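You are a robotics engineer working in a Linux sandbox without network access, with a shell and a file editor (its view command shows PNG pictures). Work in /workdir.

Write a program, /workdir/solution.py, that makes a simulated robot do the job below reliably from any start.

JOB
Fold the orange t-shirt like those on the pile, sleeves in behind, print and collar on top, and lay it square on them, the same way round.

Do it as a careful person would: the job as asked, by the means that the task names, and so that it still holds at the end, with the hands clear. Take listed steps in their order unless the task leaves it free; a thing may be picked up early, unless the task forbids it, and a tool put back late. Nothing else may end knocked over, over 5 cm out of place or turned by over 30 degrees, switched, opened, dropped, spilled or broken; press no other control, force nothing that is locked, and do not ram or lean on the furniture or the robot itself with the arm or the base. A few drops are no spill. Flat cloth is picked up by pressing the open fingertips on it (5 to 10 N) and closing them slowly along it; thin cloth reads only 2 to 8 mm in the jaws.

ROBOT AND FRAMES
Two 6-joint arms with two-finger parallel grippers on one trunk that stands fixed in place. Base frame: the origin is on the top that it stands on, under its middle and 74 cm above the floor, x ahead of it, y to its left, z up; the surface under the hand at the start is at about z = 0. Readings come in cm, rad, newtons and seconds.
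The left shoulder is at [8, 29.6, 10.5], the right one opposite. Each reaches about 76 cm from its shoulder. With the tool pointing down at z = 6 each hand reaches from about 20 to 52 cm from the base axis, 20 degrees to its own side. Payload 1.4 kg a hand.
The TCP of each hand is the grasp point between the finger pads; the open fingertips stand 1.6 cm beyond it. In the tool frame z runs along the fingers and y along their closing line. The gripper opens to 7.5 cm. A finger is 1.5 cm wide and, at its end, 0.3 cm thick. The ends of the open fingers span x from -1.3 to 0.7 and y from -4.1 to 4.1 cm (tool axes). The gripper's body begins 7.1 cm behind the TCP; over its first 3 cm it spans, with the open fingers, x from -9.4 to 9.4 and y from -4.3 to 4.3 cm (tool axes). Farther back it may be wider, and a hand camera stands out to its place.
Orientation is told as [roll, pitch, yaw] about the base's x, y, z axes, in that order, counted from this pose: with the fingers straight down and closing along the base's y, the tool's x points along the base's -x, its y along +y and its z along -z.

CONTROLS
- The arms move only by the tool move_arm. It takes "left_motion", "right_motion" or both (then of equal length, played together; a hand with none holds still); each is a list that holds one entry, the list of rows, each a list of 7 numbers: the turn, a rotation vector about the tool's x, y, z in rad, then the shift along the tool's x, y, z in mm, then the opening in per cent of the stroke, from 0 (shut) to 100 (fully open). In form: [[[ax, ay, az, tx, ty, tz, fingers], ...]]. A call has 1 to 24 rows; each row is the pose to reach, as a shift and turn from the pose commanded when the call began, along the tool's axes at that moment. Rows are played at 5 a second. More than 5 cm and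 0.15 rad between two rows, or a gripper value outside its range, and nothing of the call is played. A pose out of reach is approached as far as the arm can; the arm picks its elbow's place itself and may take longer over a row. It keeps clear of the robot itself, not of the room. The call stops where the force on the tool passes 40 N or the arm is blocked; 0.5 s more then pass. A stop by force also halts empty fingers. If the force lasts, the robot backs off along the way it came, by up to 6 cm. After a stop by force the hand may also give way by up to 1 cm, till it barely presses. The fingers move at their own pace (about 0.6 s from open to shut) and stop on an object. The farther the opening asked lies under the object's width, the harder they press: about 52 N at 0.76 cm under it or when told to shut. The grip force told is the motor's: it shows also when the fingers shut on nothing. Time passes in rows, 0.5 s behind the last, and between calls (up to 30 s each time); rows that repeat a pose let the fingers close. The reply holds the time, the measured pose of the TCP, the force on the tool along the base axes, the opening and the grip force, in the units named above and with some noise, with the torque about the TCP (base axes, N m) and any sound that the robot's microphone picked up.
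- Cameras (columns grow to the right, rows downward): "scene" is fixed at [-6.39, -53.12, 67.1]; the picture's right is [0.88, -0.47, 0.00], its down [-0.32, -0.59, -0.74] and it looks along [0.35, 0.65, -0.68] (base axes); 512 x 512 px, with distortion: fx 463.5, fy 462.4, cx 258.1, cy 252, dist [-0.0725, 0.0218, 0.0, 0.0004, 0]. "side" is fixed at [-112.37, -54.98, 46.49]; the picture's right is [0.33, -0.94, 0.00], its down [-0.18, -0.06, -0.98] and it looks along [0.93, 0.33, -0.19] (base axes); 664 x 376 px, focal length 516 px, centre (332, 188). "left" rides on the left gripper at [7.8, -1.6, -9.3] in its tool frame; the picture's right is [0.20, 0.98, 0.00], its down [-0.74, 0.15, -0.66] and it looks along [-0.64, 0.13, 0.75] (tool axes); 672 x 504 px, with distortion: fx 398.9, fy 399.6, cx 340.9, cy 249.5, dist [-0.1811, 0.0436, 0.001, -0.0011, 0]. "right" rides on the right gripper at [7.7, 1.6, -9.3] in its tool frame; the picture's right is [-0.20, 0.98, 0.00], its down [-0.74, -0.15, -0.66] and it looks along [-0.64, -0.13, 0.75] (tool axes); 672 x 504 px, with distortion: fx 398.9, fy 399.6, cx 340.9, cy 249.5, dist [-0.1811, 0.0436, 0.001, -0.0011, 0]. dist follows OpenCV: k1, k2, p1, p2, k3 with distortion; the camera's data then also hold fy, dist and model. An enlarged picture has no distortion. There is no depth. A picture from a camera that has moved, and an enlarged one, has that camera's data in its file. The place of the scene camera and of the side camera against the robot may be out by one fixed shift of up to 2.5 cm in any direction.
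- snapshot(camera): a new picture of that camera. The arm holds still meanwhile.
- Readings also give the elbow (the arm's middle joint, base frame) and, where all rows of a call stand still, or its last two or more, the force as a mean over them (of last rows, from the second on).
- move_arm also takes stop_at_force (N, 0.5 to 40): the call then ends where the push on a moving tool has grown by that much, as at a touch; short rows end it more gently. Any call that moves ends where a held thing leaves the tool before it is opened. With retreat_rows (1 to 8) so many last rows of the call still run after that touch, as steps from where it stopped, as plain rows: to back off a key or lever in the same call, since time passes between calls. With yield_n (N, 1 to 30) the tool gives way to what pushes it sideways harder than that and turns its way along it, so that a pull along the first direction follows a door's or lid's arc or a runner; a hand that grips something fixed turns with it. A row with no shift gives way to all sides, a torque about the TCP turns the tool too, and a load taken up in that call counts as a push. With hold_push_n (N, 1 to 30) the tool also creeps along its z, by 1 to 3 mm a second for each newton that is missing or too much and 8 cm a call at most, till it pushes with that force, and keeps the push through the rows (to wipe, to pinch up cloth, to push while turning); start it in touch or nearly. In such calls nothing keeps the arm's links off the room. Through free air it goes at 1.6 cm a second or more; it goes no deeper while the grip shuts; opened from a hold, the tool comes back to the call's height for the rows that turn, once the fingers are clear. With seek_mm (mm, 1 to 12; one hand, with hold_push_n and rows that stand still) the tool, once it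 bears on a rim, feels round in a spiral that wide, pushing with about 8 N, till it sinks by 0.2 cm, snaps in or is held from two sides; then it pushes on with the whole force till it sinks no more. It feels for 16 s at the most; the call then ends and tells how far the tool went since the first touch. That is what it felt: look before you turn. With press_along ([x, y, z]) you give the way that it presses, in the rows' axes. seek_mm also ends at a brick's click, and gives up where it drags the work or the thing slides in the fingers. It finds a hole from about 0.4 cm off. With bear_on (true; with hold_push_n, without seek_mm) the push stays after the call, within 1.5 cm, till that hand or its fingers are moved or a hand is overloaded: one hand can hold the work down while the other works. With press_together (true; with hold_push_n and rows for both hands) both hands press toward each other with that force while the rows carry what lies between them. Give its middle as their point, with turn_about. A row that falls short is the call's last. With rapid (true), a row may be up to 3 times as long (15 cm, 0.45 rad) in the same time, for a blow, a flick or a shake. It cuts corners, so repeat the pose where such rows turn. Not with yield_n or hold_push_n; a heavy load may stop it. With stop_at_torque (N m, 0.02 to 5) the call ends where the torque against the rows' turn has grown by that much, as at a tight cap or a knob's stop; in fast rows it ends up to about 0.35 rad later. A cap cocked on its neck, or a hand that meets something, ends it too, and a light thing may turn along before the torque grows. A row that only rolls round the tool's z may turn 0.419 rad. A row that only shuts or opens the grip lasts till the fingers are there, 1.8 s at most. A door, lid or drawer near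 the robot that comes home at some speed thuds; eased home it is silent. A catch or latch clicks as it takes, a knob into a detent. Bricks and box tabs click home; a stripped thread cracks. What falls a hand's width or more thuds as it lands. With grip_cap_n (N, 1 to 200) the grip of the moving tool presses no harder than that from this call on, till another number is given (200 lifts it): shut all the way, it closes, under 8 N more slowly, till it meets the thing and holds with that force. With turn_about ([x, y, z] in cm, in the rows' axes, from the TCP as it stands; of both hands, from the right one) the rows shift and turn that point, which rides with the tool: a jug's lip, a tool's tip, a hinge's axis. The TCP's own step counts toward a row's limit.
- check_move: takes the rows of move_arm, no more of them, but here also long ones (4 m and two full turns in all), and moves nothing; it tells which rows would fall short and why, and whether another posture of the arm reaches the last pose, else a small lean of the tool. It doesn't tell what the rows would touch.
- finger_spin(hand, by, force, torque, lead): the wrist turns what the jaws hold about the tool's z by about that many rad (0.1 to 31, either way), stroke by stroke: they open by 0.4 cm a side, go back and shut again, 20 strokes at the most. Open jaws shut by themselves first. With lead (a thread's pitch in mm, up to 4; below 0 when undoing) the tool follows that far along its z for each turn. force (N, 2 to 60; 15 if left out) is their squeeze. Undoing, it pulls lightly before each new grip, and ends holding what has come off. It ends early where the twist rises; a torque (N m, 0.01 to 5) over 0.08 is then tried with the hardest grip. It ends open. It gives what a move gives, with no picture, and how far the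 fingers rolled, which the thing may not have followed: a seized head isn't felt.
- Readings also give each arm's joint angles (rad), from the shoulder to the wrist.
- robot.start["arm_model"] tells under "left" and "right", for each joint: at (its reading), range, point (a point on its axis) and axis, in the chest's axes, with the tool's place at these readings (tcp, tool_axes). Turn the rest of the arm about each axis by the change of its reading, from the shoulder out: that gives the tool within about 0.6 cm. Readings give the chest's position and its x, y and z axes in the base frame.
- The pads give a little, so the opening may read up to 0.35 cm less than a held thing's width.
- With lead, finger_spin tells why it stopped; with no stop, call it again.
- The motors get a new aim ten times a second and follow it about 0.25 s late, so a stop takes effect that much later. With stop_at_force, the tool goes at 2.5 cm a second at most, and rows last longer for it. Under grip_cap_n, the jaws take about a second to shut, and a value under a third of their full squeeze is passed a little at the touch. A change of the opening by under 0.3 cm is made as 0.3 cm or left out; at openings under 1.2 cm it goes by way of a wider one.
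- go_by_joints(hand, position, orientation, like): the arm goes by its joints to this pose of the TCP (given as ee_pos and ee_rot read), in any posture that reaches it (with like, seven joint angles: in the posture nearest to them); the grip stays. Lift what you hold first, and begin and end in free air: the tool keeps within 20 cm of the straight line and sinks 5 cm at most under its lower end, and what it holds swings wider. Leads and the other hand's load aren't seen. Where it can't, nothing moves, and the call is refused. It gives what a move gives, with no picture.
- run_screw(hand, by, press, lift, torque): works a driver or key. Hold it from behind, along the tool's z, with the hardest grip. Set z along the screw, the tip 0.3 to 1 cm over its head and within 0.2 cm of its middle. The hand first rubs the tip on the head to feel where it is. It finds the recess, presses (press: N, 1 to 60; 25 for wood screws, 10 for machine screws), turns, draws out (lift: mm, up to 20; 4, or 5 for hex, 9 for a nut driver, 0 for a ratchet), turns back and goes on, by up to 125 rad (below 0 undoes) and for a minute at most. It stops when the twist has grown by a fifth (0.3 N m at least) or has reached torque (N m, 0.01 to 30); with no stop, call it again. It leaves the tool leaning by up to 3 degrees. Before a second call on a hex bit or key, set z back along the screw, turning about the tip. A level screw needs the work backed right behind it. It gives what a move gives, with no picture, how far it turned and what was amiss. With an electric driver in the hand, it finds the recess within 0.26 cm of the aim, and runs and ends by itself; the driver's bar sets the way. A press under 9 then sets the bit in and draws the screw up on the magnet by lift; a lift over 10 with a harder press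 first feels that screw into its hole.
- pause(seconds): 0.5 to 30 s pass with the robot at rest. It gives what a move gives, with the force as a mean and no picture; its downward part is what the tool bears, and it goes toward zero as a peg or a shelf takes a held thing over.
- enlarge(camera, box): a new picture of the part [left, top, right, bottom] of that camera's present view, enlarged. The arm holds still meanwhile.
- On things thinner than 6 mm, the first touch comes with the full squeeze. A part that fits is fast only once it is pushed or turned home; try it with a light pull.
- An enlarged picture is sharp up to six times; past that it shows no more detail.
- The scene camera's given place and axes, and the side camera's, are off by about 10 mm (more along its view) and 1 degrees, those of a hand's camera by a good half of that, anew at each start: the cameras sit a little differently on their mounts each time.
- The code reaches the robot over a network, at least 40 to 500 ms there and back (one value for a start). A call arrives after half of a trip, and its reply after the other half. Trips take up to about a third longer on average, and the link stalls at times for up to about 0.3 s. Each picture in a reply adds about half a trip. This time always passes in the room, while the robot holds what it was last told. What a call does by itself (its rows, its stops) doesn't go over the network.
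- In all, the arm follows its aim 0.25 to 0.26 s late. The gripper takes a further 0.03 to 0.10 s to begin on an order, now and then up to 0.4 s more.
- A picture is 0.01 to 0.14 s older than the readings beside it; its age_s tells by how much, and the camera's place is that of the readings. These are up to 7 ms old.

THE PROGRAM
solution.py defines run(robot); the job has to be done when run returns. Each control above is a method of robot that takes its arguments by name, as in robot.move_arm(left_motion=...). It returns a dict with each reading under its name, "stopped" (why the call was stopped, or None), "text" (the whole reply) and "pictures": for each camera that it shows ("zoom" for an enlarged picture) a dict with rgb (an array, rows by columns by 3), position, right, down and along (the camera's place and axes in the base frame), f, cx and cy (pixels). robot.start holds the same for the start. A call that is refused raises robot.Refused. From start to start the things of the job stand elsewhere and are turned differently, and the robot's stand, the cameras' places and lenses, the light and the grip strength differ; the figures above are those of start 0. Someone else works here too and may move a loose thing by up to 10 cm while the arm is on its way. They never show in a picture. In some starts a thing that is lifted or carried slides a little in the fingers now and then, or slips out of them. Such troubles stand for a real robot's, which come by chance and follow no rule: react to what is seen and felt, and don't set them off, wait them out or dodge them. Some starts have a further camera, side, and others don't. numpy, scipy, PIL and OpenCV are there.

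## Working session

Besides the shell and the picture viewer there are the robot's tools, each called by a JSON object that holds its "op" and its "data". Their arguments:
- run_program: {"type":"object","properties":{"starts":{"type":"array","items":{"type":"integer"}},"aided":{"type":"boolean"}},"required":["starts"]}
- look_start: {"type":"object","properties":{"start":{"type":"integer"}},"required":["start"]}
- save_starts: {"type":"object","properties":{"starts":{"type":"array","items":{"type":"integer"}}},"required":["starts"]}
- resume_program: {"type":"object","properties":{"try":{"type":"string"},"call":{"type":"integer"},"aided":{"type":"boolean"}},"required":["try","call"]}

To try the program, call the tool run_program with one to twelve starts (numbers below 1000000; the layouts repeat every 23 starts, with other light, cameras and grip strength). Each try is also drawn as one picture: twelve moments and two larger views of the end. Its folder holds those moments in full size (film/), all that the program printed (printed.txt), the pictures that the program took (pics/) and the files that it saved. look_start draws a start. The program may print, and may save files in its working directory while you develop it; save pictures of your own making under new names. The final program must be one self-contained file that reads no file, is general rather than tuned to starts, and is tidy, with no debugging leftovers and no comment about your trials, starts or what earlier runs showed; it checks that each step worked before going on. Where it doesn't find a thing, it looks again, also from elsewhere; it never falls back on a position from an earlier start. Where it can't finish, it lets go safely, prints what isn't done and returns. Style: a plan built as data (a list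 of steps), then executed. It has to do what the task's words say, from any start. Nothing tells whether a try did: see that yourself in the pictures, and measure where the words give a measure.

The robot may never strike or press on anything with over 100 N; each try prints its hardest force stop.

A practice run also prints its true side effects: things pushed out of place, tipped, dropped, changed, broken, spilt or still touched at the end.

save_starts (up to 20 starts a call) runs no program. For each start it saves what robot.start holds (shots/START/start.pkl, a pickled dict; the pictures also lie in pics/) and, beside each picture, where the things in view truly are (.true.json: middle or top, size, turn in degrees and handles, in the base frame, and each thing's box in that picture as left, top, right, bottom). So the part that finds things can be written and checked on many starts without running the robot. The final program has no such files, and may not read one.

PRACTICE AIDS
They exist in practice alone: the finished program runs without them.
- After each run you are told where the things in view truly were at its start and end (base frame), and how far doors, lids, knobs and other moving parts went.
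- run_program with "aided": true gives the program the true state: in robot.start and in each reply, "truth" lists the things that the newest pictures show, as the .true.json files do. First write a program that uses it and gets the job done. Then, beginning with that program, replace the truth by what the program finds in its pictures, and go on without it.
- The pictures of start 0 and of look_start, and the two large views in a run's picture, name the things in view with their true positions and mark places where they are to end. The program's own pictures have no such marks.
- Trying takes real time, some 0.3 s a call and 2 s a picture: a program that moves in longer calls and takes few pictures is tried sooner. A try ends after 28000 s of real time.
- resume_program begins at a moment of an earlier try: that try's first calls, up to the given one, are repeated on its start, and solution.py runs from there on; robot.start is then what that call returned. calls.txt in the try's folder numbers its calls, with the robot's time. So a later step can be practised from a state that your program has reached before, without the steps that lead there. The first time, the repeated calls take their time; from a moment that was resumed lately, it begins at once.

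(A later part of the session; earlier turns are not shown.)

```bash
cd /workdir && cat src/p8_moves.py src/p9_places.py
```

```text
# ---------------------------------------------------------------- the moves of folding
# Each gives sets of grips to choose from. The side that is folded first is the one at positive "out".

BITE = 2.8
FOLD_LINE_MIDDLE, FOLD_LINE_SPAN, FOLD_LINE_DROPS = 22.3, 40.5, (26.0, 36.5)


def either_way(grips):
    return [dict(zip(hands, grips)) for hands in (HANDS, HANDS[::-1])]


def end_grip(shirt, end, height=0.0):
    return Grip(end, shirt.inward(end), bite=3.2, slack=0.8, opening=4.5, height=height, advance=0.02 if height else 0.35)


def fold_line_grips(shirt, side, width):
    """Pairs of grips at the hem and the shoulder of a side, each with whether both lie on its fold line."""
    corner, (out, up) = side_ends(shirt, side)[0], side.axes

    def ridge(edge, inward):
        return Grip(shirt.nearest(edge) + 2.5 * inward, -out, bite=2.0, slack=0.5, advance=0.02)

    shoulder = ridge(side.on_table([width / 2 + 0.2, 45.0]), -up)
    hem = [corner - distance * out for distance in (HEM_CORNER[0] + 0.8 - width / 2, 13.0)]
    if all(np.linalg.norm(shirt.nearest(point) - point) < 0.6 + 0.2 * np.linalg.norm(point - corner) for point in hem):
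        yield (ridge(hem[0], up), shoulder), True
    yield (Grip(corner, shirt.inward(corner) + up, bite=3.0, slack=0.7), shoulder), False


def lay_out(grips, goal, drops, span=0.0, widest=None):
    """Hang cloth up by one or two grips, given by hand, and lay it down toward a line.

    Under each grip it hangs down by one of the drops; two hands draw it taut, to the widest span at most."""
    points, top = [grip.point for grip in grips.values()], max(drops)
    turn = wrap(goal.collar - bearing(points[-1] - points[0])) if span else 0.0
    grips = {hand: copy.copy(grip) for hand, grip in grips.items()}
    for grip, up, drop in zip(grips.values(), (-span / 2, span / 2), drops):
        grip.widest = widest
        grip.path = [stop(grip.point, 12 + 6 * grip.height, give=3, speed=18)] + [
            stop(goal.on_table([out, up]), z, turn, lean * goal.axes[0], give, speed) for out, z, lean, give, speed in (
                (6 - drop, top + 7, 0, 5, 25), (-5.5 - drop, top + 3.5, -0.2, 2.0, 15),
                (-2 - min(drop, 0.68 * top), 0.68 * top, -0.3, 1.5, 18),
                (-4.5, 9, -0.5, 1.0, 20), (-1.2, 4, -0.7, 1.0, 13), (-1.2, 1.5, -0.8, 0.7, 12))]
    return [grips]


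def folding(edge, inward, start, goal, land, splay=np.zeros(2)):
    """The grip that folds cloth over: the part in the air hangs straight down, and the pinch ends as its mirror image."""
    back, top = unit(start - goal), (np.linalg.norm(start - goal) + land) / 2
    turn, behind = -2 * wrap(bearing(inward) - bearing(-back)), inward - 2 * (inward @ back) * back
    return Grip(edge, inward, [stop(start, 2.5, speed=10),
                               stop(start - 0.85 * top * back, 0.85 * top, 0.35 * turn, splay, 0.9, 16),
                               stop(start - 1.15 * top * back, 0.85 * top, 0.65 * turn, splay + 0.2 * behind, 0.5, 12),
                               stop(goal, land, turn, splay + 0.45 * behind, 0.3, 12)], -behind)


def side_fold(shape, folds, corners):
    """Take the hem corner and the sleeve's end of the side that is still out, draw it smooth and fold it in."""
    def grip(corner, smooth, shift, slant, aside):
        held = mirrored(smooth) + [0, aside] + BITE * heading(slant)
        return folding(corner + aside * shape.axes[1], heading(slant) @ shape.axes,
                       shape.on_table(held), shape.on_table(mirrored(held) + shift), 1.3)

    hems = [grip(corners[0], HEM_CORNER - [0.3, -0.3], [-0.9 - 2 * folds[0], -0.4], slant, 3.0 * (0.8 - slant))
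            for slant in (0.15, 0.7)]
    sleeves = [grip(corners[1], SLEEVE_END - [1.0, 0.7], [-1.7 - 2 * folds[1], 0.6], slant, 0.0) for slant in (0.1, -0.6)]
    return [option for grips in itertools.product(hems, sleeves) for option in either_way(grips)]


def half_fold(strip, length, corners):
    """Take a strip's shoulders and lay them on its hem."""
    def grip(corner, sign, slant):
        way = -np.array([sign * np.sin(slant), np.cos(slant)])
        edge = strip.on_shirt(corner) + 3.0 * (0.8 - slant) * np.array([-0.92 * sign, 0.4])
        held = edge + BITE * way
        return folding(strip.on_table(edge), way @ strip.axes, strip.on_table(held),
                       strip.on_table([held[0] + 0.5 * sign, length - held[1] - 2.1]), 2.0, -0.4 * sign * strip.axes[0])

    choices = [[grip(corner, sign, slant) for slant in (0.2, 0.75)] for corner, sign in zip(corners, (-1, 1))]
    return [option for grips in itertools.product(*choices) for option in either_way(grips)]


def folded(strip, length=LENGTH):
    """The axes of the packet that a strip becomes: from the middle of its fold, out to its left."""
    return Placement(strip.on_table([0, length / 2]), strip.collar + np.pi, -1)


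def packet_grip(edge, inward, path, away, bite, height):
    """The grip that takes all layers of a packet at its side."""
    return Grip(edge, inward, path, away, bite, 0.3, bite + 1.5, height + 0.3, 0.08 if height else 0.12, thickness=0.45)


def drag(shape, handles, goal, height=0.0):
    """Slide flat cloth to another place by handles: points of its rim, with the way into the cloth."""
    turn, middle, grips = wrap(goal.collar - shape.collar), handles[:, :2].mean(0), []
    for handle in handles:
        inward, path = unit(handle[2:]), []
        for share, z in ((0.15, 1.8), (0.55, 2.0), (0.95, 1.8), (1.0, 0.6)):
            between = Placement((1 - share) * shape.on_table(middle) + share * goal.on_table(middle),
                                shape.collar + share * turn, shape.sense)
            path.append(stop(between.on_table(handle[:2] + (3.0 if height else 2.2) * inward - middle),
                             1.15 * height + z, share * turn, speed=10))
        hold = shape.on_table(handle[:2]), inward @ shape.axes, path, -inward @ goal.axes
        grips.append(packet_grip(*hold, 4.0, height) if height else Grip(*hold, slack=0.5))
    return either_way(grips)


def hanging(point, slant):
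    """For a packet that hangs at a slant: how far it reaches under a grip, and the way in which it is laid down."""
    way = np.array([-np.sin(slant), np.cos(slant)])
    return point @ way + abs(way[0]) * (abs(point[0]) + 1.5), way


def delivery(packet, corners, goal, slant, top, bite=3.8):
    """Take all layers of a packet near its open corners, hang it up and lay it down from its fold on."""
    turn, grips = wrap(goal.collar - packet.collar), {}
    for hand, corner in zip(HANDS, corners):
        inward = unit(np.array([-SIDE[hand], -0.2]))
        held, splay = packet.on_shirt(corner) + (bite - 0.8) * inward, -0.4 * SIDE[hand]
        (out, hang), (drop, way) = held, hanging(held, slant)
        path = [stop(packet.on_table([out, share * hang]), z, 0, [splay, lean] @ packet.axes, give, 12)
                for share, z, lean, give in ((0.9, 0.4 * hang, 0, 1), (0.6, 0.85 * hang, 0.2, 2), (0.4, hang + 5, 0.3, 4))]
        for middle in (PASSAGE * [1, np.sign(goal.origin[1])] if goal.origin[0] < PASSAGE[1, 0]
                       else [(packet.on_table([0, 0.4 * hang]) + goal.origin) / 2]):
            halfway = Placement(middle, packet.collar + (turn - slant) / 2, packet.sense)
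            path.append(stop(halfway.on_table([out, 0]), top + hang + 4, (turn - slant) / 2, [splay, 0.3] @ halfway.axes, 6, 16))
        path += [stop(goal.on_table(held - back * way), top + z, turn - share * slant,
                      [splay - share * slant, 0.3 * share] @ goal.axes, give, speed)
                 for back, z, share, give, speed in (
                     (drop, drop + 3, 1.0, 2, 16), (drop - 2.5, drop - 1, 1.0, 0.6, 7), (0.45 * drop, 0.65 * drop, 0.6, 0.6, 10),
                     (0.15 * drop, 0.35 * drop, 0.2, 0.6, 10), (0.0, 3.0, 0.0, 0.6, 8), (0.3, 1.2, 0.0, 0.6, 8))]
        grips[hand] = packet_grip(corner, inward @ packet.axes, path, -inward @ goal.axes, bite, 0.0)
    return [grips]


# ---------------------------------------------------------------- choosing where to work
# The costs take one placement or many at once.

def placements(cost, random, near=None, count=4):
    """Placements that cost little and differ from each other, as (cost, placement), the best first."""
    def placed(poses):
        return Placement(poses[..., :2], poses[..., 2], poses[..., 3])

    if near:
        poses = random.normal([*near.on_table([0, 15]), near.collar, near.sense], [12, 12, 0.8, 0], (4000, 4))
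        poses[:, :2] -= 15 * heading(poses[:, 2])
    else:
        poses = np.c_[random.uniform([-5, -45, -np.pi], [65, 45, np.pi], (8000, 3)), random.choice([-1, 1], 8000)]
    costs, share = cost(placed(poses)), len(poses) // 40
    for spread in (3.0, 2.0, 1.0):
        more = np.repeat(poses[np.argsort(costs)[:share]], 8, 0)
        more += spread * random.normal(size=more.shape) * [1, 1, 0.04, 0]
        poses, costs, share = np.r_[poses, more], np.r_[costs, cost(placed(more))], 2 * share // 3
    for _ in range(count):
        best = poses[costs.argmin()]
        yield costs.min(), placed(best)
        costs = costs + 999 * (np.linalg.norm((poses - best) * [1, 1, 25, 9], axis=1) < 4.0)


def pair_awkwardness(room, first, second, heights=0.0):
    """The awkwardness of two tracks, with each given to the hand that suits it."""
    return np.minimum(room.awkwardness(first, second, heights), room.awkwardness(second, first, heights))


def lay_out_cost(room, goal, hands, span, drop):
    """For laying out cloth that hangs `drop` cm down from one or two hands."""
    heights = np.array([drop + 1, drop / 2, 3])
    tracks = {hand: goal.on_table([[-drop, up], [-drop / 2, up], [0, up]]) for hand, up in zip(hands, (-span / 2, span / 2))}
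    covered = goal.on_table(np.concatenate([box(np.clip(span, 16, 34), -drop, 0), box(span + 6, -4, 1)])[:, ::-1])
    if len(hands) == 2:
        return room.overlap(covered) + room.awkwardness(**tracks, heights=heights)
    return room.overlap(covered) + room.strain(hands[0], tracks[hands[0]], heights).sum(-1)


def packet_cost(room, packet, width):
    """For taking a packet near its open corners."""
    grips = np.array([[width / 2, PACKET_HOLD], [width / 2 - 3, 8.0]])
    return (room.awkwardness(packet.on_table(grips), packet.on_table(mirrored(grips)), [0, 22])
            + 30.0 * soft_excess(np.abs(wrap(packet.collar - room.pile.collar)) - 1.2, 0.15) ** 2)


def strip_cost(room, strip, width):
    """For the half fold and for the grip after it."""
    track = np.array([[width / 2 - 1.5, up] for up in (LENGTH - 2, LENGTH / 2, 1.5)])
    return (pair_awkwardness(room, strip.on_table(track), strip.on_table(mirrored(track)), [0, 20, 0.3])
            + np.sqrt(1 + packet_cost(room, folded(strip), width)))


def half_open(width):
    """Points on and in the shirt with its first side folded in."""
    return np.concatenate([np.minimum(PATTERN[::4], [width / 2, 99]), box(14, 6, 40) - [3, 0]])


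def free_tracks(shape, width):
    """The tracks of the hem corner and of the sleeve's end when the second side is folded in."""
    return [shape.on_table(mirrored([corner, [width / 2, up]])) for corner, up in ((HEM_CORNER, 2), (SLEEVE_END, 42))]


def spread_cost(room, shape, width, hands):
    """For laying the shirt out by hem and shoulder, held in these hands, folding its other side and turning its collar to the robot."""
    tracks = (shape.on_table([[out + width / 2, up] for out in (-4 - drop, -26, -10, 0)])
              for up, drop in zip((2, 42), FOLD_LINE_DROPS))
    return (room.awkwardness(**dict(zip(hands, tracks)), heights=[39, 25, 13, 2])
            + 1.5 * room.awkwardness(**dict(zip(hands, free_tracks(shape, width))))
            + room.overlap(shape.on_table(half_open(width))) + 3.0 * np.abs(wrap(shape.collar - np.pi)))


def drags(room, shape, handles, cost, random, care):
    """Places that cost less, to which flat cloth can be drawn without pushing any of it, as (handles, goal)."""
    def total(goal, pair):
        start, end = np.broadcast_arrays(shape.on_table(handles[:, :2]), goal.on_table(handles[:, :2]))
        way = np.linalg.norm(end - start, axis=-1)
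        pulled = np.maximum(*(((end - start) * unit((start + end)[..., [index], :] - start - end + 1e-9)).sum(-1)
                              for index in pair))
        pushed = np.delete(np.maximum(0.85 * way - pulled, 0), pair, -1)
        tracks = (np.stack([start[..., index, :], end[..., index, :]], -2) for index in pair)
        return cost(goal) + pair_awkwardness(room, *tracks, [0, 2]) + care * (pushed ** 2).sum(-1) + 0.1 * way.max(-1)

    pairs = sorted(itertools.combinations(range(len(handles)), 2),
                   key=lambda pair: pair_awkwardness(room, *shape.on_table(handles[list(pair), :2])[:, None]))
    found = [(value, handles[list(pair)], goal) for pair in pairs[:14]
             for value, goal in placements(lambda goal: total(goal, pair), random, shape)]
    return [entry[1:] for entry in sorted(found, key=lambda entry: entry[0])[:12]]


def square_on(pile, size):
    return Placement(pile.centre - size[1] / 2 * pile.axes[1], pile.collar, -1)


def landing(pile, size, shift):
    """Where to lay the packet, on the pile but for a shift, and at what slant, for both arms to come nearest to that."""
    def within_reach(slant):
        goal = square_on(pile, size)
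        goal.origin += shift
        for hand, (share, reach, round_mast) in itertools.product(HANDS, ((0.87, 76.6, [-22.4, 8.5]), (0.0, 78.1, [-14.8, 8.5]))):
            held = np.array([SIDE[hand] * (size[0] / 2 - 3), PACKET_HOLD - 0.6])
            tip = goal.on_table(held - share * np.multiply(*hanging(held, slant)))
            out, across = tip - ARM_BASE[hand], np.array([1, -SIDE[hand]])
            goal.origin -= max(np.linalg.norm(out) - reach, 0) * unit(out)
            if tip[0] < 0 < tip[1] * across[1]:
                goal.origin += np.maximum(round_mast - tip * across, 0) * across
        return np.linalg.norm(goal.origin - square_on(pile, size).origin - shift) + 2.0 * abs(slant), goal, slant

    return min(map(within_reach, np.linspace(-0.6, 0.6, 25)), key=lambda choice: choice[0])[1:]
```

```bash
cd /workdir && cat src/pa_steps.py src/pb_plan.py
```

```text
# ---------------------------------------------------------------- the steps
# A step proposes moves, the best first. Each is given as its sets of grips, the points that the
# shirt should cover after it, and what is known of the job once it has been made.

class Job:
    """The robot, and what is known of the room and the shirt."""

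    def __init__(self, robot):
        self.room = Room()
        self.arms = Arms(robot, self.room)
        self.eyes = Eyes(robot, self.arms)
        self.random = np.random.default_rng(0)
        self.free_place, self.last_held = np.array([25.0, 0.0]), np.array([[25.0, 0.0]])
        self.shirt = self.form = self.shape = self.width = self.places = self.hands = self.packet = None
        self.tries = self.untangled = self.laid = 0
        self.side_on_top, self.height, self.balked = False, 0.4, []

    def explore(self):
        middle = survey(self.arms, self.eyes)
        self.find_pile_again()
        self.width = self.room.pile.size[0] - 1.5
        places = sorted(((*place, hands) for hands in (HANDS, HANDS[::-1]) for place in placements(
            lambda shape: spread_cost(self.room, shape, self.width, hands), self.random)), key=lambda place: place[0])
        self.places, self.hands = [place for place in places if place[0] < places[0][0] + 16.0], places[0][2]
        self.free_place = places[0][1].on_table([-3, LENGTH / 2])
        self.look(ring(middle, 16.0))

    def find_pile_again(self, beside=None):
        pile = self.room.pile
        for margin in (0.0, 14.0):
            views = self.eyes.close_ups(Pile(pile.centre, pile.collar, pile.size + margin, pile.top))
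            found = find_pile(views, Grid(pile.centre, 30, 0.25), pile.top, beside)
            if found:
                self.room.pile = found
                return

    def look(self, expected):
        """See how the shirt lies: where it is expected, else anywhere on the table, else on the pile."""
        for points in () if self.packet else (expected, ring(self.free_place, 36.0)):
            with contextlib.suppress(Failure):
                self.shirt = self.eyes.outline(points, self.height)
                return
        pile = self.room.pile
        shift = self.shape.origin - square_on(pile, self.packet.size).origin if self.packet else np.zeros(2)
        stack = Pile(pile.centre + shift / 2, pile.collar, pile.size + np.abs(pile.axes @ shift) + 1.0, pile.top + 1.3)
        self.shirt = Outline(self.eyes.close_ups(stack), Grid(stack.centre, 32, 0.25), None, stack.top)

    def has_balked_at(self, move):
        return any(sum(np.linalg.norm(grip.point - point) < 3.0 for point in self.balked) > 1
                   for grip in move.grips.values())

    def attempt(self, proposals):
        """Make the first move that is possible and look at the outcome; tell whether there was one."""
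        for options, covered, known in proposals:
            move = possible(self.room, options)
            if not move or self.has_balked_at(move):
                continue
            try:
                self.last_held = perform(self.arms, move)
                vars(self).update(known, balked=[])
            except NoWay:
                continue
            except Failure as failure:
                print(f"A move had to be broken off: {failure}.")
                self.balked = self.balked[-6:] + [grip.point for grip in move.grips.values()]
                with contextlib.suppress(Failure):
                    let_go(self.arms, self.free_place)
                covered = self.shirt.rim[::25]
            self.look(covered)
            return True
        return False


def string_out(job):
    """Draw the shirt out by one of its ends."""
    shirt, room = job.shirt, job.room
    ends = sorted((point for _, point in shirt.corners()[:7]),
                  key=lambda point: job.random.normal() - np.linalg.norm(point - shirt.centre)
                  - 0.3 * np.linalg.norm(point - job.last_held, axis=1).min())
    height = room.pile.top if shirt.height > room.pile.top else 0.0
    for end in room.pile.centre + job.random.uniform(-5.0, 5.0, (3, 2)) @ room.pile.axes if height else ends:
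        for hand in sorted(HANDS, key=lambda hand: room.strain(hand, end)):
            def cost(goal):
                return (lay_out_cost(room, goal, [hand], 0.0, 48.0)
                        + pair_awkwardness(room, goal.on_table([[2, 0], [-3, 0]]), goal.on_table([[-49, 4], [-49, -4]])))

            for _, goal in placements(cost, job.random, count=2):
                yield lay_out({hand: end_grip(shirt, end, height)}, goal, [45.0]), goal.on_table(box(18, -52, 4)[:, ::-1])


def stretch(job):
    """Lay the shirt out by two points of its rim that lie far apart, so that what hung down can be taken next.

    That leads to its sleeves' ends and then to a diagonal, whose sleeve should be in the hand that suits the work place."""
    room, shirt = job.room, job.shirt
    corners = [(angle, point, np.linalg.norm(point - job.last_held, axis=1).min() < 8.0) for angle, point in shirt.corners()[:7]]
    choices, short = [], 20.0 < np.linalg.norm(np.ptp(job.last_held, axis=0)) < 48.0
    for first, second in itertools.permutations(corners, 2):
        ends, span = dict(zip(job.hands, (first[1], second[1]))), np.linalg.norm(first[1] - second[1])
        if span > 22 and room.awkwardness(ends["left"][None], ends["right"][None]) < 40:
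            choices.append((span + 4.0 * (min(first[0], 1.3) + min(second[0], 1.3)) + 1.5 * job.random.normal()
                            + second[2] * (-15.0 if first[2] else 4.0) - 18.0 * short * (first[2] or second[2]), span, ends))
    for _, span, ends in sorted(choices, key=lambda choice: -choice[0])[:6]:
        span = np.clip(span + 3.0, 42.0, 51.0)

        def cost(goal):
            far = (goal.on_table([[-1, sign * span / 2], [-31, sign * 12]]) for sign in (-1, 1))
            return lay_out_cost(room, goal, job.hands, span, 35.0) + 0.7 * room.awkwardness(**dict(zip(job.hands, far)))

        for _, goal in placements(cost, job.random, count=2):
            yield (lay_out({hand: end_grip(shirt, end) for hand, end in ends.items()}, goal, [34.5, 34.5], span, 56.0),
                   goal.on_table(box(52, -38, 4)[:, ::-1]))


def lay_by_side(job, side):
    """Lay the shirt out at a work place by the hem and the shoulder of one side, which folds that side in.

    The side falls onto the shirt's upper face if the shirt is turned over on the way."""
    for grips, on_line in fold_line_grips(job.shirt, side, job.width):
        for _, goal, hands in sorted(job.places, key=lambda place: place[0] + 3.0 * (place[1].sense == side.sense)):
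            line = Placement(goal.on_table([job.width / 2, FOLD_LINE_MIDDLE]), goal.collar, goal.sense)
            yield (lay_out(dict(zip(hands, grips)), line, FOLD_LINE_DROPS, FOLD_LINE_SPAN, 44.5 if on_line else 49.0),
                   goal.on_table(half_open(job.width)), {"side_on_top": on_line and goal.sense != side.sense})


def fetch(job, pair):
    """Draw the shirt over the table till the hands can take it at a point of its hem and one of its shoulder."""
    room, shirt = job.room, job.shirt
    shape = Placement(shirt.centre, 0.0, 1)
    rim = [point for _, point in shirt.corners()[:4]]
    while len(rim) < 9:
        rim.append(shirt.rim[np.linalg.norm(shirt.rim[:, None] - rim, axis=-1).min(1).argmax()])
    handles = np.array([[*shape.on_shirt(point), *shape.axes @ shirt.inward(point)] for point in rim])

    def cost(goal):
        ends = [goal.on_table(shape.on_shirt(point) + 2.0 * heading(np.arange(3) * 2.1)) for point in pair]
        return (np.min([room.awkwardness(**dict(zip(hands, ends))) for hands in {place[2] for place in job.places}], 0)
                + room.overlap(goal.on_table(handles[:, :2])))

    for held, goal in drags(room, shape, handles, cost, job.random, 0.3):
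        if cost(goal) < 0.5 * cost(shape):
            yield drag(shape, held, goal), goal.on_table(1.1 * handles[:, :2])


UNTANGLING = [string_out] * 2 + [stretch] * 7


def spread(job):
    """Untangle the shirt till one of its sides lies open, and lay it out by that."""
    if job.packet:
        job.packet = None
        job.look(ring(job.room.pile.centre, 24.0))
    loose = {"height": 0.4, "side_on_top": False}
    if job.shirt.height > job.room.pile.top:
        yield from ((*proposal, {**loose, "laid": 0, "untangled": 1}) for proposal in string_out(job))
        return
    least = np.interp(job.laid, range(6), [0.58, 0.72, 0.8, 0.85, 0.88, 1.0])
    sides = [(score, side) for score, side in open_sides(job.shirt) if score > least]
    for _, side in sides:
        for options, covered, known in lay_by_side(job, side):
            yield options, covered, {**loose, **known, "laid": job.laid + 1, "untangled": 0}
    for score, side in sides:
        if score > 0.68:
            for proposal in fetch(job, [grip.point for grip in next(fold_line_grips(job.shirt, side, job.width))[0]]):
                yield *proposal, {**loose, "laid": job.laid + 0.5}
    first = job.untangled if job.shirt.area > 550 or job.untangled < 3 else 0
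    for index in (first % len(UNTANGLING), 2 * (UNTANGLING[first % len(UNTANGLING)] is string_out)):
        for proposal in UNTANGLING[index](job):
            yield *proposal, {**loose, "laid": 0, "untangled": index + 1}


def here_or_elsewhere(job, next_move, easy, covered, handles, cost, care):
    """The next move where the cloth lies, or first a slide by two of some handles to where it comes more easily."""
    room, form, handles = job.room, job.form, np.array(handles, float)
    handles[:, :2] = [form.shape.on_shirt(job.shirt.nearest(point)) for point in form.shape.on_table(handles[:, :2])]

    def effort(place):
        move = possible(room, next_move(Form(place, form.size, place.on_table(form.shape.on_shirt(np.array(form.handles)))))[0])
        return move.cost if move else np.inf

    def way(place, other):
        return np.linalg.norm(place.on_table(handles[:, :2]) - other.on_table(handles[:, :2]), axis=-1).mean(-1)

    def overlap(place):
        return room.overlap(place.on_table(covered))

    least, target = effort(form.shape) - 0.6, None
    for _, place in placements(lambda place: cost(place) + overlap(place) + 0.25 * way(place, form.shape), job.random, form.shape, 24):
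        if least < easy + 1.5 * job.tries:
            break
        value = effort(place) + 0.1 * overlap(place)
        if value < least:
            least, target = value, place
    if target:
        for pair, goal in drags(room, form.shape, handles, lambda goal: 3.0 * way(goal, target) + overlap(goal), job.random, care):
            if way(goal, target) < 0.85 * way(form.shape, target):
                yield drag(form.shape, pair, goal), goal.on_table(covered + 0.15 * (covered - covered.mean(0))), {"shape": goal}
    yield next_move(form)


def fold_side(job):
    def fold(form):
        lines = job.width / 2 + 0.6 * (job.width / 2 - form.size)
        return side_fold(form.shape, lines, form.handles), form.shape.on_table(box(25, -2, 49)), {"laid": 0}

    handles = [[job.width / 2, 4, -1, 0], [job.width / 2, 39, -1, 0], [0, 0, 0, 1], [-11, 0, 0, 1],
               [-16.5, 12, 1, 0], [-9, 45.5, 0.4, -1], [-19, 40.5, 0.5, -0.9]]
    return here_or_elsewhere(job, fold, 2.6, half_open(job.width), handles,
                             lambda goal: pair_awkwardness(job.room, *free_tracks(goal, job.width)), 2.0)


def fold_in_half(job):
    width, length = job.form.size

    def fold(strip):
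        packet = folded(strip.shape, length)
        return (half_fold(strip.shape, length, strip.handles), packet.on_table(box(27, -3, 27)),
                {"shape": packet, "height": 1.3, "untangled": 0})

    handles = [[sign * width / 2, up, -sign, 0] for up in (4, length - 7) for sign in (-1, 1)]
    return here_or_elsewhere(job, fold, 2.0, box(width, 0, length), handles, lambda goal: strip_cost(job.room, goal, width), 1.0)


def deliver(job):
    packet, size = job.form.shape, job.form.size
    job.find_pile_again(as_pile(packet, size, 2.0))
    pile = job.room.pile
    handles = [[sign * size[0] / 2, up, -sign, way] for up, way in ((0, 1), (PACKET_HOLD, 0)) for sign in (-1, 1)]
    for shortfall in (0.0, 1.5, 3.0):
        goal, slant = landing(pile, size, shortfall * unit(job.free_place - pile.centre))

        def carry(form):
            return (delivery(form.shape, form.handles, goal, slant, pile.top, 4.8 if job.balked else 3.8), None,
                    {"packet": job.form, "shape": goal})

        yield from here_or_elsewhere(job, carry, 3.0, box(size[0], 0, size[1]), handles,
                                     lambda place: packet_cost(job.room, place, size[0]), 1.0)


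def square_up(job):
    """Pull the packet by the one point of its rim that brings all its corners nearest to the pile's."""
    packet, size, pile = job.form.shape, job.form.size, job.room.pile
    goal, middle, gyration = square_on(pile, size), np.array([0, size[1] / 2]), 0.4 * size.mean()
    wanted = np.r_[goal.on_table(middle) - packet.on_table(middle), gyration * wrap(goal.collar - packet.collar)]
    pulls = []
    for out, up, *inward in NUDGE_HANDLES:
        handle = size * [out, up]
        lever = (handle - middle) @ packet.axes / gyration
        effect = np.array([[1, 0], [0, 1], [-lever[1], lever[0]]])
        ways = heading(bearing(lever) + np.array([-0.7, 0.7])).T
        shares, left_over = optimize.nnls(effect @ ways, wanted)
        pulls.append((left_over, np.r_[handle, inward], effect @ ways @ shares))
    for left_over, handle, motion in sorted(pulls, key=lambda pull: pull[0]):
        if left_over < 0.8 * np.linalg.norm(wanted):
            collar = packet.collar + motion[2] / gyration
            moved = Placement(packet.on_table(middle) + motion[:2] - middle[1] * heading(collar), collar, packet.sense)
            yield drag(packet, handle[None], moved, pile.top), None, {"shape": moved}


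NUDGE_HANDLES = [(sign * out, up, -sign * across, along) for sign in (-1, 1) for out, up, across, along in (
    (0.25, 0.0, 0, 1), (0.5, 0.15, 1, 0), (0.5, 0.33, 1, 0), (0.5, 0.5, 1, 0), (0.5, 0.65, 1, 0), (0.5, 0.8, 1, -0.2))]


def is_half_open(job):
    return as_half_open(job.shirt, job.width) if job.side_on_top else None


def is_strip(job):
    return as_strip(job.shirt, job.shape, job.width)


def is_packet(job):
    return None if job.shirt.height > job.room.pile.top else as_packet(job.shirt, job.shape, job.room.pile.size + BULK)


def is_stacked(job):
    return as_stacked(job.shirt, job.shape, job.packet, job.room.pile) if job.packet else None


def is_square(job):
    form, pile = is_stacked(job), job.room.pile
    if not form or crease_area(job.shirt.views, form.shape, form.size, at_height(form.shape.on_table(form.marks[1]), pile.top + 2.5)) > MOST_CREASES:
        return None
    size = pile.size + BULK
    misses = (form.handles - square_on(pile, size).on_table(CORNERS * size)) @ pile.axes.T
    overhang = pile.distance(job.shirt.rim_at([1.0, pile.top - 1.0, pile.top + 1.5])).min(0).max()
    return form if max(np.abs(misses).max(), np.abs(form.size - size).max(), overhang - 0.5) < 2.2 else None


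# ---------------------------------------------------------------- the plan

Step = collections.namedtuple("Step", "name propose check tries")
PLAN = [
    Step("spread the shirt on its face and fold one side in", spread, is_half_open, 80),
    Step("fold its other side in", fold_side, is_strip, 4),
    Step("fold its collar over onto its hem", fold_in_half, is_packet, 6),
    Step("lay it on the pile", deliver, is_stacked, 6),
    Step("set it square on the pile", square_up, is_square, 4),
]
MOST_MOVES = 150


def holds(job, step):
    form = step.check(job)
    if form:
        job.form, job.shape = form, form.shape
    return bool(form)


def steps_done(job, plan, before):
    """How many steps of the plan the shirt now shows to be done."""
    done = before
    while done < len(plan) and holds(job, plan[done]):
        done += 1
    while 0 < done <= before and not holds(job, plan[done - 1]):
        done -= 1
    return done


def execute(job, plan):
    """Work through the plan, yielding how many of its steps are done.

    After each move the shirt is looked at, twice if work seems undone, and the work goes on from the last step
    whose outcome holds. A step that makes no headway sends it back to the beginning."""
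    done = 0
    for _ in range(MOST_MOVES):
        before = done
        if job.tries < plan[done].tries and job.attempt(plan[done].propose(job)):
            done = steps_done(job, plan, before)
            if done < before:
                job.look(job.shirt.rim[::25])
                done = steps_done(job, plan, before)
        elif done:
            done, job.laid = 0, 99
        else:
            raise Failure("no move is left to try")
        job.tries = job.tries + 1 if done == before else 0
        yield done
        if done == len(plan):
            return
    raise Failure("too many moves did not work")


def run(robot):
    job, done = Job(robot), 0
    try:
        job.explore()
        for done in execute(job, PLAN):
            pass
        print("The shirt is folded and lies square on the pile.")
    except (Failure, robot.Refused) as failure:
        with contextlib.suppress(Failure, robot.Refused):
            let_go(job.arms, job.free_place)
        print(f"Stopped, as {failure}. Not done: {'; '.join(step.name for step in PLAN[done:])}.")
```

```bash
cd /workdir && cat src/p6_shape.py src/p1_body.py
```

```text
# ---------------------------------------------------------------- the shirt's shape
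# Points of the shirt are given as (out from its middle line, up from its hem).

HEM_CORNER, ARMPIT, CUFF_END, SLEEVE_END, NECK = np.array(
    [[16.5, 0.0], [16.5, 28.3], [20.6, 27.2], [26.6, 36.0], [5.5, 47.0]])
HALF_PATTERN = np.array([[0.0, 0.0], HEM_CORNER, ARMPIT, CUFF_END, SLEEVE_END, [15.5, 42.6], NECK, [0.0, 46.2]])
LENGTH = NECK[1]
PACKET_HOLD = LENGTH / 2 - 5.5
MOST_CREASES = 3.5
BULK = np.array([0.5, 0.9])


def mirrored(points):
    return np.array(points, float) * [-1, 1]


def box(width, low, high):
    """Points all over a rectangle that lies along the middle line."""
    return np.array([[out, up] for out in np.linspace(-width / 2, width / 2, 2 + int(width / 9))
                     for up in np.linspace(low, high, 2 + int((high - low) / 4))])


def along_edges(corners):
    """Points a cm apart along an open polygon, and its outward normals there."""
    points, normals = [], []
    for start, end in zip(corners, corners[1:]):
        count = round(np.linalg.norm(end - start))
        points += [start + (end - start) * (step + 0.5) / count for step in range(count)]
        normals += [unit(end - start)[::-1] * [1, -1]] * count
    return np.array(points), np.array(normals)


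PATTERN, PATTERN_NORMALS = (np.concatenate([half, half[::-1] * [-1, 1]]) for half in along_edges(HALF_PATTERN))


class Placement:
    """Where the shirt's own axes lie on the table; `sense` tells on which side "out" is."""

    def __init__(self, origin, collar, sense):
        self.origin, self.collar, self.sense = np.asarray(origin, float), collar, sense
        self.axes = np.stack([heading(collar - sense * np.pi / 2), heading(collar)], -2)

    def on_table(self, points):
        points = np.asarray(points, float)
        return (self.origin[..., None, :] if points.ndim > 1 else self.origin) + points @ self.axes

    def on_shirt(self, points):
        return (points[..., :2] - self.origin) @ self.axes.T


def agreement(shirt, placement, chosen, tolerance):
    """How well the chosen points of the pattern lie on the shirt's rim: up to 1, and under 0 off the cloth."""
    grid = shirt.grid
    cells = np.clip(np.rint((placement.on_table(PATTERN[chosen]) - grid.corner) / grid.cell), 0, len(shirt.depth) - 1)
    cells = tuple(np.moveaxis(cells.astype(int), -1, 0))
    facing = (shirt.outward[cells] * (PATTERN_NORMALS[chosen] @ placement.axes)).sum(-1)
    depth = shirt.depth[cells]
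    return np.exp(-0.5 * (depth / tolerance) ** 2) * np.maximum(facing, 0) ** 3 - np.clip(-0.4 - depth / 5, 0, 1)


def fit_pattern(shirt, weights, tolerance=1.3):
    """The placements in which the weighted part of the pattern fits the rim, as (score, placement)."""
    chosen = weights > 0
    pivot, random = np.average(PATTERN, 0, weights), np.random.default_rng(0)

    def placed(poses):
        turned = Placement(np.zeros(2), poses[..., 2], poses[..., 3]).on_table(pivot)
        return Placement(poses[..., :2] - turned, poses[..., 2], poses[..., 3])

    def score(poses, tolerance):
        return agreement(shirt, placed(poses), chosen, tolerance) @ weights[chosen] / weights.sum()

    rim = shirt.rim[::int(1.3 / shirt.grid.cell)]
    poses = np.concatenate([np.c_[rim + Placement((0, 0), collar, sense).on_table(pivot - anchor),
                                  np.tile([collar, sense], (len(rim), 1))]
                            for anchor in (HEM_CORNER, ARMPIT) for sense in (1, -1)
                            for collar in np.radians(np.arange(-180, 180, 6))])
    poses, fits = poses[np.argsort(-score(poses, 2.0))[:400]], []
    while len(poses) and len(fits) < 6:
        best = poses[0]
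        poses = poses[(np.linalg.norm(poses[:, :2] - best[:2], axis=1) + 20 * np.abs(wrap(poses[:, 2] - best[2])) > 8)
                      | (poses[:, 3] != best[3])]
        for spread in np.geomspace(1.2, 0.08, 9):
            tries = best + spread * random.normal(size=(100, 4)) * [1, 1, 0.06, 0] * (np.arange(100) > 0)[:, None]
            best = tries[score(tries, tolerance).argmax()]
        fits.append((score(best, tolerance), placed(best)))
    return sorted(fits, key=lambda fit: -fit[0])


CORNERS = np.array([[-0.5, 0.0], [0.5, 0.0], [0.5, 1.0], [-0.5, 1.0]])
FREE_WEIGHTS = 1.0 * (PATTERN[:, 0] > -7.5)
HEMLESS_WEIGHTS = FREE_WEIGHTS * (PATTERN[:, 1] > 1.0)
SLEEVELESS_WEIGHTS = FREE_WEIGHTS * (PATTERN[:, 0] < 16.6) * np.where(PATTERN[:, 1] > 30.0, 1.5, 1.0)


def side_ends(shirt, side):
    """The hem corner and the sleeve's end of the side at positive "out"."""
    return [shirt.tip(side.on_table(corner), way @ side.axes)
            for corner, way in ((HEM_CORNER, [1.0, -1.0]), (SLEEVE_END, [1.0, 0.2]))]


def open_sides(shirt):
    """The placements whose side at positive "out" lies open from the hem to the neck, as (score, placement)."""
    fits = [(score - 0.02 * max(np.linalg.norm(side.on_shirt(side_ends(shirt, side)[0]) - HEM_CORNER) - 3.0, 0), side)
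            for weights in (HEMLESS_WEIGHTS, SLEEVELESS_WEIGHTS) for score, side in fit_pattern(shirt, weights)[:3]]
    sides = []
    for score, side in sorted(fits, key=lambda fit: -fit[0]):
        if score > 0.58 and all(side.sense != other.sense and abs(wrap(side.collar - other.collar)) < 0.6 for _, other in sides):
            sides.append((score, side))
    return sides


class Form:
    """A stage of the folding as it was measured: its axes, its size, the points to take it by and its marks."""

    def __init__(self, shape, size, handles, marks=None):
        self.shape, self.size, self.handles, self.marks = shape, size, handles, marks


def as_pile(shape, size, top):
    return Pile(shape.on_table([0, size[1] / 2]), shape.collar, size, top)


def as_half_open(shirt, width):
    """The shirt if it lies flat on its face with one side folded in; its size is the fold's "out" at both ends."""
    score, side = fit_pattern(shirt, 0.25 * FREE_WEIGHTS + SLEEVELESS_WEIGHTS)[0]
    ends = side_ends(shirt, side)
    shape = Placement(side.origin, side.collar, -side.sense)
    out, up = shape.on_shirt(shirt.rim).T
    on_fold = (out > 3) & (up > 4) & (up < 39)
    if score < 0.83 or on_fold.sum() < 20 or shirt.print_area > 2.5:
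        return None
    if (np.linalg.norm(side.on_shirt(np.array(ends)) - [HEM_CORNER, SLEEVE_END], axis=1) > [2.5, 7.0]).any():
        return None
    line = np.polyfit(up[on_fold], out[on_fold], 1)
    folds = np.polyval(line, [HEM_CORNER[1], SLEEVE_END[1]])
    bulge = np.abs(out - np.polyval(line, up))[on_fold].max()
    if bulge > 1.5 or (np.abs(folds - width / 2) > [2.5, 2.0]).any() or np.ptp(folds) > 2.9:
        return None
    return Form(shape, folds, ends)


def as_rectangle(shirt, like, size, tolerance):
    """The placement and the size of the shirt if it is a rectangle of about some size."""
    shape, seen = shirt.rectangle(like)
    beyond = np.abs(shape.on_shirt(shirt.rim) - [0, seen[1] / 2]) - seen / 2
    if (np.abs(seen - size) > tolerance).any() or shirt.area < 0.88 * seen.prod() or beyond.max() > min(tolerance):
        return None, None
    return shape, seen


def as_strip(shirt, like, width):
    """The shirt if both its sides are folded in, to be taken by its shoulders."""
    shape, size = as_rectangle(shirt, like, [width, LENGTH - 0.7], [2.2, 2.5])
    if not shape or shirt.print_area > 6.0:
        return None
    return Form(shape, size, [shirt.tip(shape.on_table([sign * size[0] / 2, size[1] - 2.0]), [0.75 * sign, 0.65] @ shape.axes)
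                              for sign in (-1, 1)])


def as_packet(shirt, like, size):
    """The shirt if it is smooth and folded up with its print and collar on top, to be taken at both sides."""
    shape, size = as_rectangle(shirt, like, size, [1.9, 1.7])
    marks = find_marks(shirt.views, shape, shirt.height + 1.2) if shape else None
    if marks is None or np.abs(shape.on_shirt(marks)[:, 0]).max() > 2.1:
        return None
    if crease_area(shirt.views, shape, size, marks[1]) > MOST_CREASES:
        return None
    handles = [shirt.nearest(shape.on_table([sign * (size[0] / 2 + 1.0), PACKET_HOLD])) for sign in (1, -1)]
    return Form(shape, size, handles, shape.on_shirt(marks))


def as_stacked(stack, like, packet, pile):
    """The packet, known by its size and its marks, if it lies in shape on the pile. Its handles are its corners."""
    marks = find_marks(stack.views, like, stack.height + 1.2)
    if marks is None:
        return None
    off_pile = pile.distance(stack.rim_at([1.0, pile.top - 1.0])[:, ::4]).min(0)
    rim = stack.rim_at([pile.top - 0.5, pile.top + 1.5])[:, ::4]

    def guessed(guess):
        """The axes and the size for a place, a turn, and how far the sides, the fold and the open end have grown out."""
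        shape = Placement(guess[:2] - guess[4] * heading(guess[2]), guess[2], -1)
        return shape, packet.size + [2 * guess[3], guess[4] + guess[5]]

    def misfits(guess):
        top = as_pile(*guessed(guess), pile.top)
        return np.r_[0.25 * np.minimum(top.distance(rim).min(0), off_pile),
                     (Placement(guess[:2], guess[2], -1).on_table(packet.marks) - marks[:, :2]).ravel(),
                     guess[3:] * [1.5, 1.0, 1.0]]

    start = [*(marks[0, :2] - packet.marks[0] @ like.axes), like.collar, 0.0, 0.0, 0.0]
    fit = optimize.least_squares(misfits, start, loss="soft_l1", f_scale=0.4)
    shape, size = guessed(fit.x)
    as_stacked.info = (4 * fit.fun[:-7].max(), fit.fun[-7:-3], size, crease_area(stack.views, shape, size, marks[1]))
    if fit.fun[:-7].max() > 0.25 * 2.5 or np.abs(fit.fun[-7:-3]).max() > 2.0:
        return None
    return Form(shape, size, shape.on_table(CORNERS * size), shape.on_shirt(marks))
"""Unfold a crumpled t-shirt, fold it like those on the pile and lay it on them."""
import collections
import contextlib
import copy
import itertools

import cv2
import numpy as np
from scipy import linalg, ndimage, optimize
from scipy.spatial.transform import Rotation

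# ---------------------------------------------------------------- the robot's body
# Lengths are in cm, angles in rad. Joints: yaw, shoulder, elbow, wrist pitch, wrist yaw, roll.

HANDS = ("left", "right")
OTHER = {"left": "right", "right": "left"}
SIDE = {"left": 1.0, "right": -1.0}
ARM_BASE = {hand: np.array([6.0, 30.0 * SIDE[hand]]) for hand in HANDS}
SHOULDER_OUT, SHOULDER_UP = 2.0, 10.5
UPPER_ARM, FOREARM, WRIST_LINK, FOREARM_BEND = 26.4, 25.22, 7.39, 0.2398
WRIST_IN_TOOL = np.array([-4.4, 0.0, -16.63])
JOINT_LOW = {"left": np.array([-3.019, -1.536, 0.5, -1.536, -1.45, -2.059]),
             "right": np.array([-2.583, -1.536, 0.5, -1.536, -1.45, -2.059])}
JOINT_HIGH = {"left": np.array([2.583, 2.059, 3.054, 1.536, 1.45, 2.059]),
              "right": np.array([3.019, 2.059, 3.054, 1.536, 1.45, 2.059])}
JOINT_STIFFNESS = np.array([80.0, 80.0, 80.0, 10.0, 10.0, 10.0])
JOINT_FRICTION = np.array([0.006, 0.008, 0.015, 0.014, 0.019, 0.022])
JOINT_DROOP = np.array([0.0, 0.006, -0.002, -0.003, 0.0, 0.0])
STROKE, FINGER_BEYOND = 7.5, 1.6
TOOL_DOWN = np.diag([-1.0, 1.0, -1.0])
UP = np.array([0.0, 0.0, 1.0])

# Balls that cover the hand: centre in the tool's axes, radius, share of the opening added to y.
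HAND_BALLS = np.array([
    [-0.3, 0.3, 0.6, 1.0, 0.5], [-0.3, -0.3, 0.6, 1.0, -0.5],
    [-1.5, 1.0, -2.5, 1.8, 0.5], [-1.5, -1.0, -2.5, 1.8, -0.5],
    [-3.2, 1.3, -6.0, 2.6, 0.5], [-3.2, -1.3, -6.0, 2.6, -0.5],
    [-4.4, 0.0, -9.5, 4.8, 0.0], [-4.4, 0.0, -13.0, 3.5, 0.0], [-4.4, 0.0, -16.6, 3.8, 0.0],
    [-8.0, 1.4, -7.0, 2.1, 0.5], [-8.0, -1.4, -7.0, 2.1, -0.5],
    [8.8, 0.0, -10.6, 3.4, 0.0], [3.0, 0.0, -11.3, 2.0, 0.0]])
WRIST_BALL = 8
# Balls that cover the wrist link, the forearm and the upper arm: centre in the link's axes, radius.
LINK_BALLS = [np.array([[-6.3, 0.0, 7.1, 4.1]]),
              np.array([[0.0, 0.0, 25.2, 5.1], [-1.5, 0.0, 19.6, 4.0], [-3.0, 0.0, 13.0, 4.1],
                        [-4.0, 3.5, 3.9, 5.1], [-4.0, -3.5, 3.9, 5.1]]),
              np.array([[0.5, 0.0, 25.7, 5.8], [0.0, 0.0, 18.5, 4.7], [0.0, 0.0, 9.0, 4.4], [0.0, 0.0, 0.0, 5.6]])]
RADII = np.concatenate([balls[:, 3] for balls in [HAND_BALLS] + LINK_BALLS] + [[6.0]])
TRUNK_BALLS = np.array([[0, 0, 2, 5.6], [0, 0, 7, 4.8]]
                       + [[-0.37 * (z - 8), 0, z, 2.8] for z in range(12, 60, 4)]
                       + [[-19, 0, 62, 4.0], [-15, 0, 70, 8.0]], float)
STAND_BALLS = np.concatenate([TRUNK_BALLS, [[6, y, 1, 4.2] for y in (-39, -21, 21, 39)]])
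STAND_MARGINS = np.array([2.0] * 15 + [0.7] * 2 + [2.0] * 4)
# The way for both hands past the mast, and the posture in which the left arm reaches round it.
PASSAGE = np.array([[3.0, 7.0], [-19.0, 19.0]])
ROUND_MAST_JOINTS = np.array([-1.68, 0.35, 1.05, 1.35, -0.95, -1.55])


def unit(v):
    return v / np.linalg.norm(v, axis=-1, keepdims=True)


def heading(angle):
    return np.stack([np.cos(angle), np.sin(angle)], -1)


def bearing(v):
    return np.arctan2(v[..., 1], v[..., 0])


def wrap(angle):
    return (angle + np.pi) % (2 * np.pi) - np.pi


def cross(first, second):
    return first[..., 0] * second[..., 1] - first[..., 1] * second[..., 0]


def soft_excess(value, width):
    return width * np.logaddexp(0, value / width)


def at_height(xy, z):
    xy = np.asarray(xy, float)[..., :2]
    return np.concatenate([xy, np.broadcast_to(z, xy.shape[:-1])[..., None]], -1)


def spin(axis, angle):
    """Rotation matrices about the x, y or z axis (0, 1, 2) for any array of angles."""
    angle = np.asarray(angle, float)
    i, j = (axis + 1) % 3, (axis + 2) % 3
    matrix = np.zeros(angle.shape + (3, 3))
    matrix[..., axis, axis] = 1.0
    matrix[..., i, i] = matrix[..., j, j] = np.cos(angle)
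    matrix[..., j, i] = np.sin(angle)
    matrix[..., i, j] = -np.sin(angle)
    return matrix


def angle_between(first, second):
    return np.arccos(np.clip(((first * second).sum((-1, -2)) - 1) / 2, -1, 1))


def joints_for(hand, position, axes):
    """The joint angles for a tool pose, and how far they stay from their limits."""
    wrist = np.asarray(position, float) + axes @ WRIST_IN_TOOL
    out = wrist[..., :2] - ARM_BASE[hand]
    yaw = bearing(out)
    local = spin(2, -yaw) @ axes
    pitch = np.arctan2(local[..., 0, 2], local[..., 2, 2]) % (2 * np.pi)
    swing = np.arcsin(np.clip(local[..., 1, 2], -1, 1))
    across = local[..., 0, :] * np.cos(pitch)[..., None] - local[..., 2, :] * np.sin(pitch)[..., None]
    roll = np.arctan2(-across[..., 1], across[..., 0])
    ahead = np.linalg.norm(out, axis=-1) - SHOULDER_OUT - WRIST_LINK * np.sin(pitch)
    above = wrist[..., 2] - SHOULDER_UP - WRIST_LINK * np.cos(pitch)
    stretch = (ahead ** 2 + above ** 2 - UPPER_ARM ** 2 - FOREARM ** 2) / (2 * UPPER_ARM * FOREARM)
    bend = np.arccos(np.clip(stretch, -1, 1))
    shoulder = np.arctan2(ahead, above) - np.arctan2(FOREARM * np.sin(bend),
                                                     UPPER_ARM + FOREARM * np.cos(bend))
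    elbow = bend + FOREARM_BEND
    joints = np.stack([yaw, shoulder, elbow, pitch - shoulder - elbow, swing, roll], -1)
    slack = np.minimum(joints - JOINT_LOW[hand], JOINT_HIGH[hand] - joints).min(-1)
    return joints, np.minimum(slack, 0.96 - stretch)


def arm_points(hand, joints):
    """The shoulder, the elbow and both wrist joints."""
    outward = at_height(heading(joints[..., 0]), 0.0)

    def along(pitch):
        return outward * np.sin(pitch)[..., None] + UP * np.cos(pitch)[..., None]

    pitches = np.cumsum(joints[..., 1:4], -1)
    shoulder = at_height(ARM_BASE[hand], SHOULDER_UP) + SHOULDER_OUT * outward
    elbow = shoulder + UPPER_ARM * along(pitches[..., 0])
    knuckle = elbow + FOREARM * along(pitches[..., 1] - FOREARM_BEND)
    return shoulder, elbow, knuckle, knuckle + WRIST_LINK * along(pitches[..., 2])


def pose_of(hand, joints):
    """The tool's position and axes for joint angles."""
    axes = (spin(2, joints[..., 0]) @ spin(1, joints[..., 1:4].sum(-1))
            @ spin(0, -joints[..., 4]) @ spin(2, joints[..., 5]))
    return arm_points(hand, joints)[3] - axes @ WRIST_IN_TOOL, axes


def tip_of(hand, joints):
    """The place between the fingertips, and the tool's axes."""
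    position, axes = pose_of(hand, joints)
    return position + FINGER_BEYOND * axes[..., 2], axes


def balls_of(hand, joints, opening=STROKE):
    """The centres of the balls (see RADII) that cover the hand and the arm."""
    position, axes = pose_of(hand, joints)
    local = HAND_BALLS[:, :3] + np.multiply.outer(opening, np.outer(HAND_BALLS[:, 4], [0, 1, 0]))
    balls = [position[..., None, :] + local @ np.swapaxes(axes, -1, -2)]
    roots, yaw = arm_points(hand, joints), spin(2, joints[..., 0])
    for link, local in zip((2, 1, 0), LINK_BALLS):
        axes = yaw @ spin(1, joints[..., 1:link + 2].sum(-1))
        balls.append(roots[link][..., None, :] + local[:, :3] @ np.swapaxes(axes, -1, -2))
    return np.concatenate(balls + [0 * position[..., None, :] + at_height(ARM_BASE[hand], 3.0)], -2)


def gaps(balls, radii, others, other_radii):
    """How far each ball is from the nearest of some others."""
    square = ((balls ** 2).sum(-1)[..., :, None] + (others ** 2).sum(-1)[..., None, :]
              - 2 * balls @ np.swapaxes(others, -1, -2))
    return (np.sqrt(np.abs(square)) - other_radii).min(-1) - radii


def gap(balls, radii, others, other_radii):
    return gaps(balls, radii, others, other_radii).min(-1)


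def push_offset(hand, joints, force):
    """How far the soft joints have to be commanded past their place to push with a force (N)."""
    steps = pose_of(hand, joints + 1e-4 * np.eye(6))[0] - pose_of(hand, joints)[0]
    return steps @ force / 1e-4 / 100 / JOINT_STIFFNESS
```

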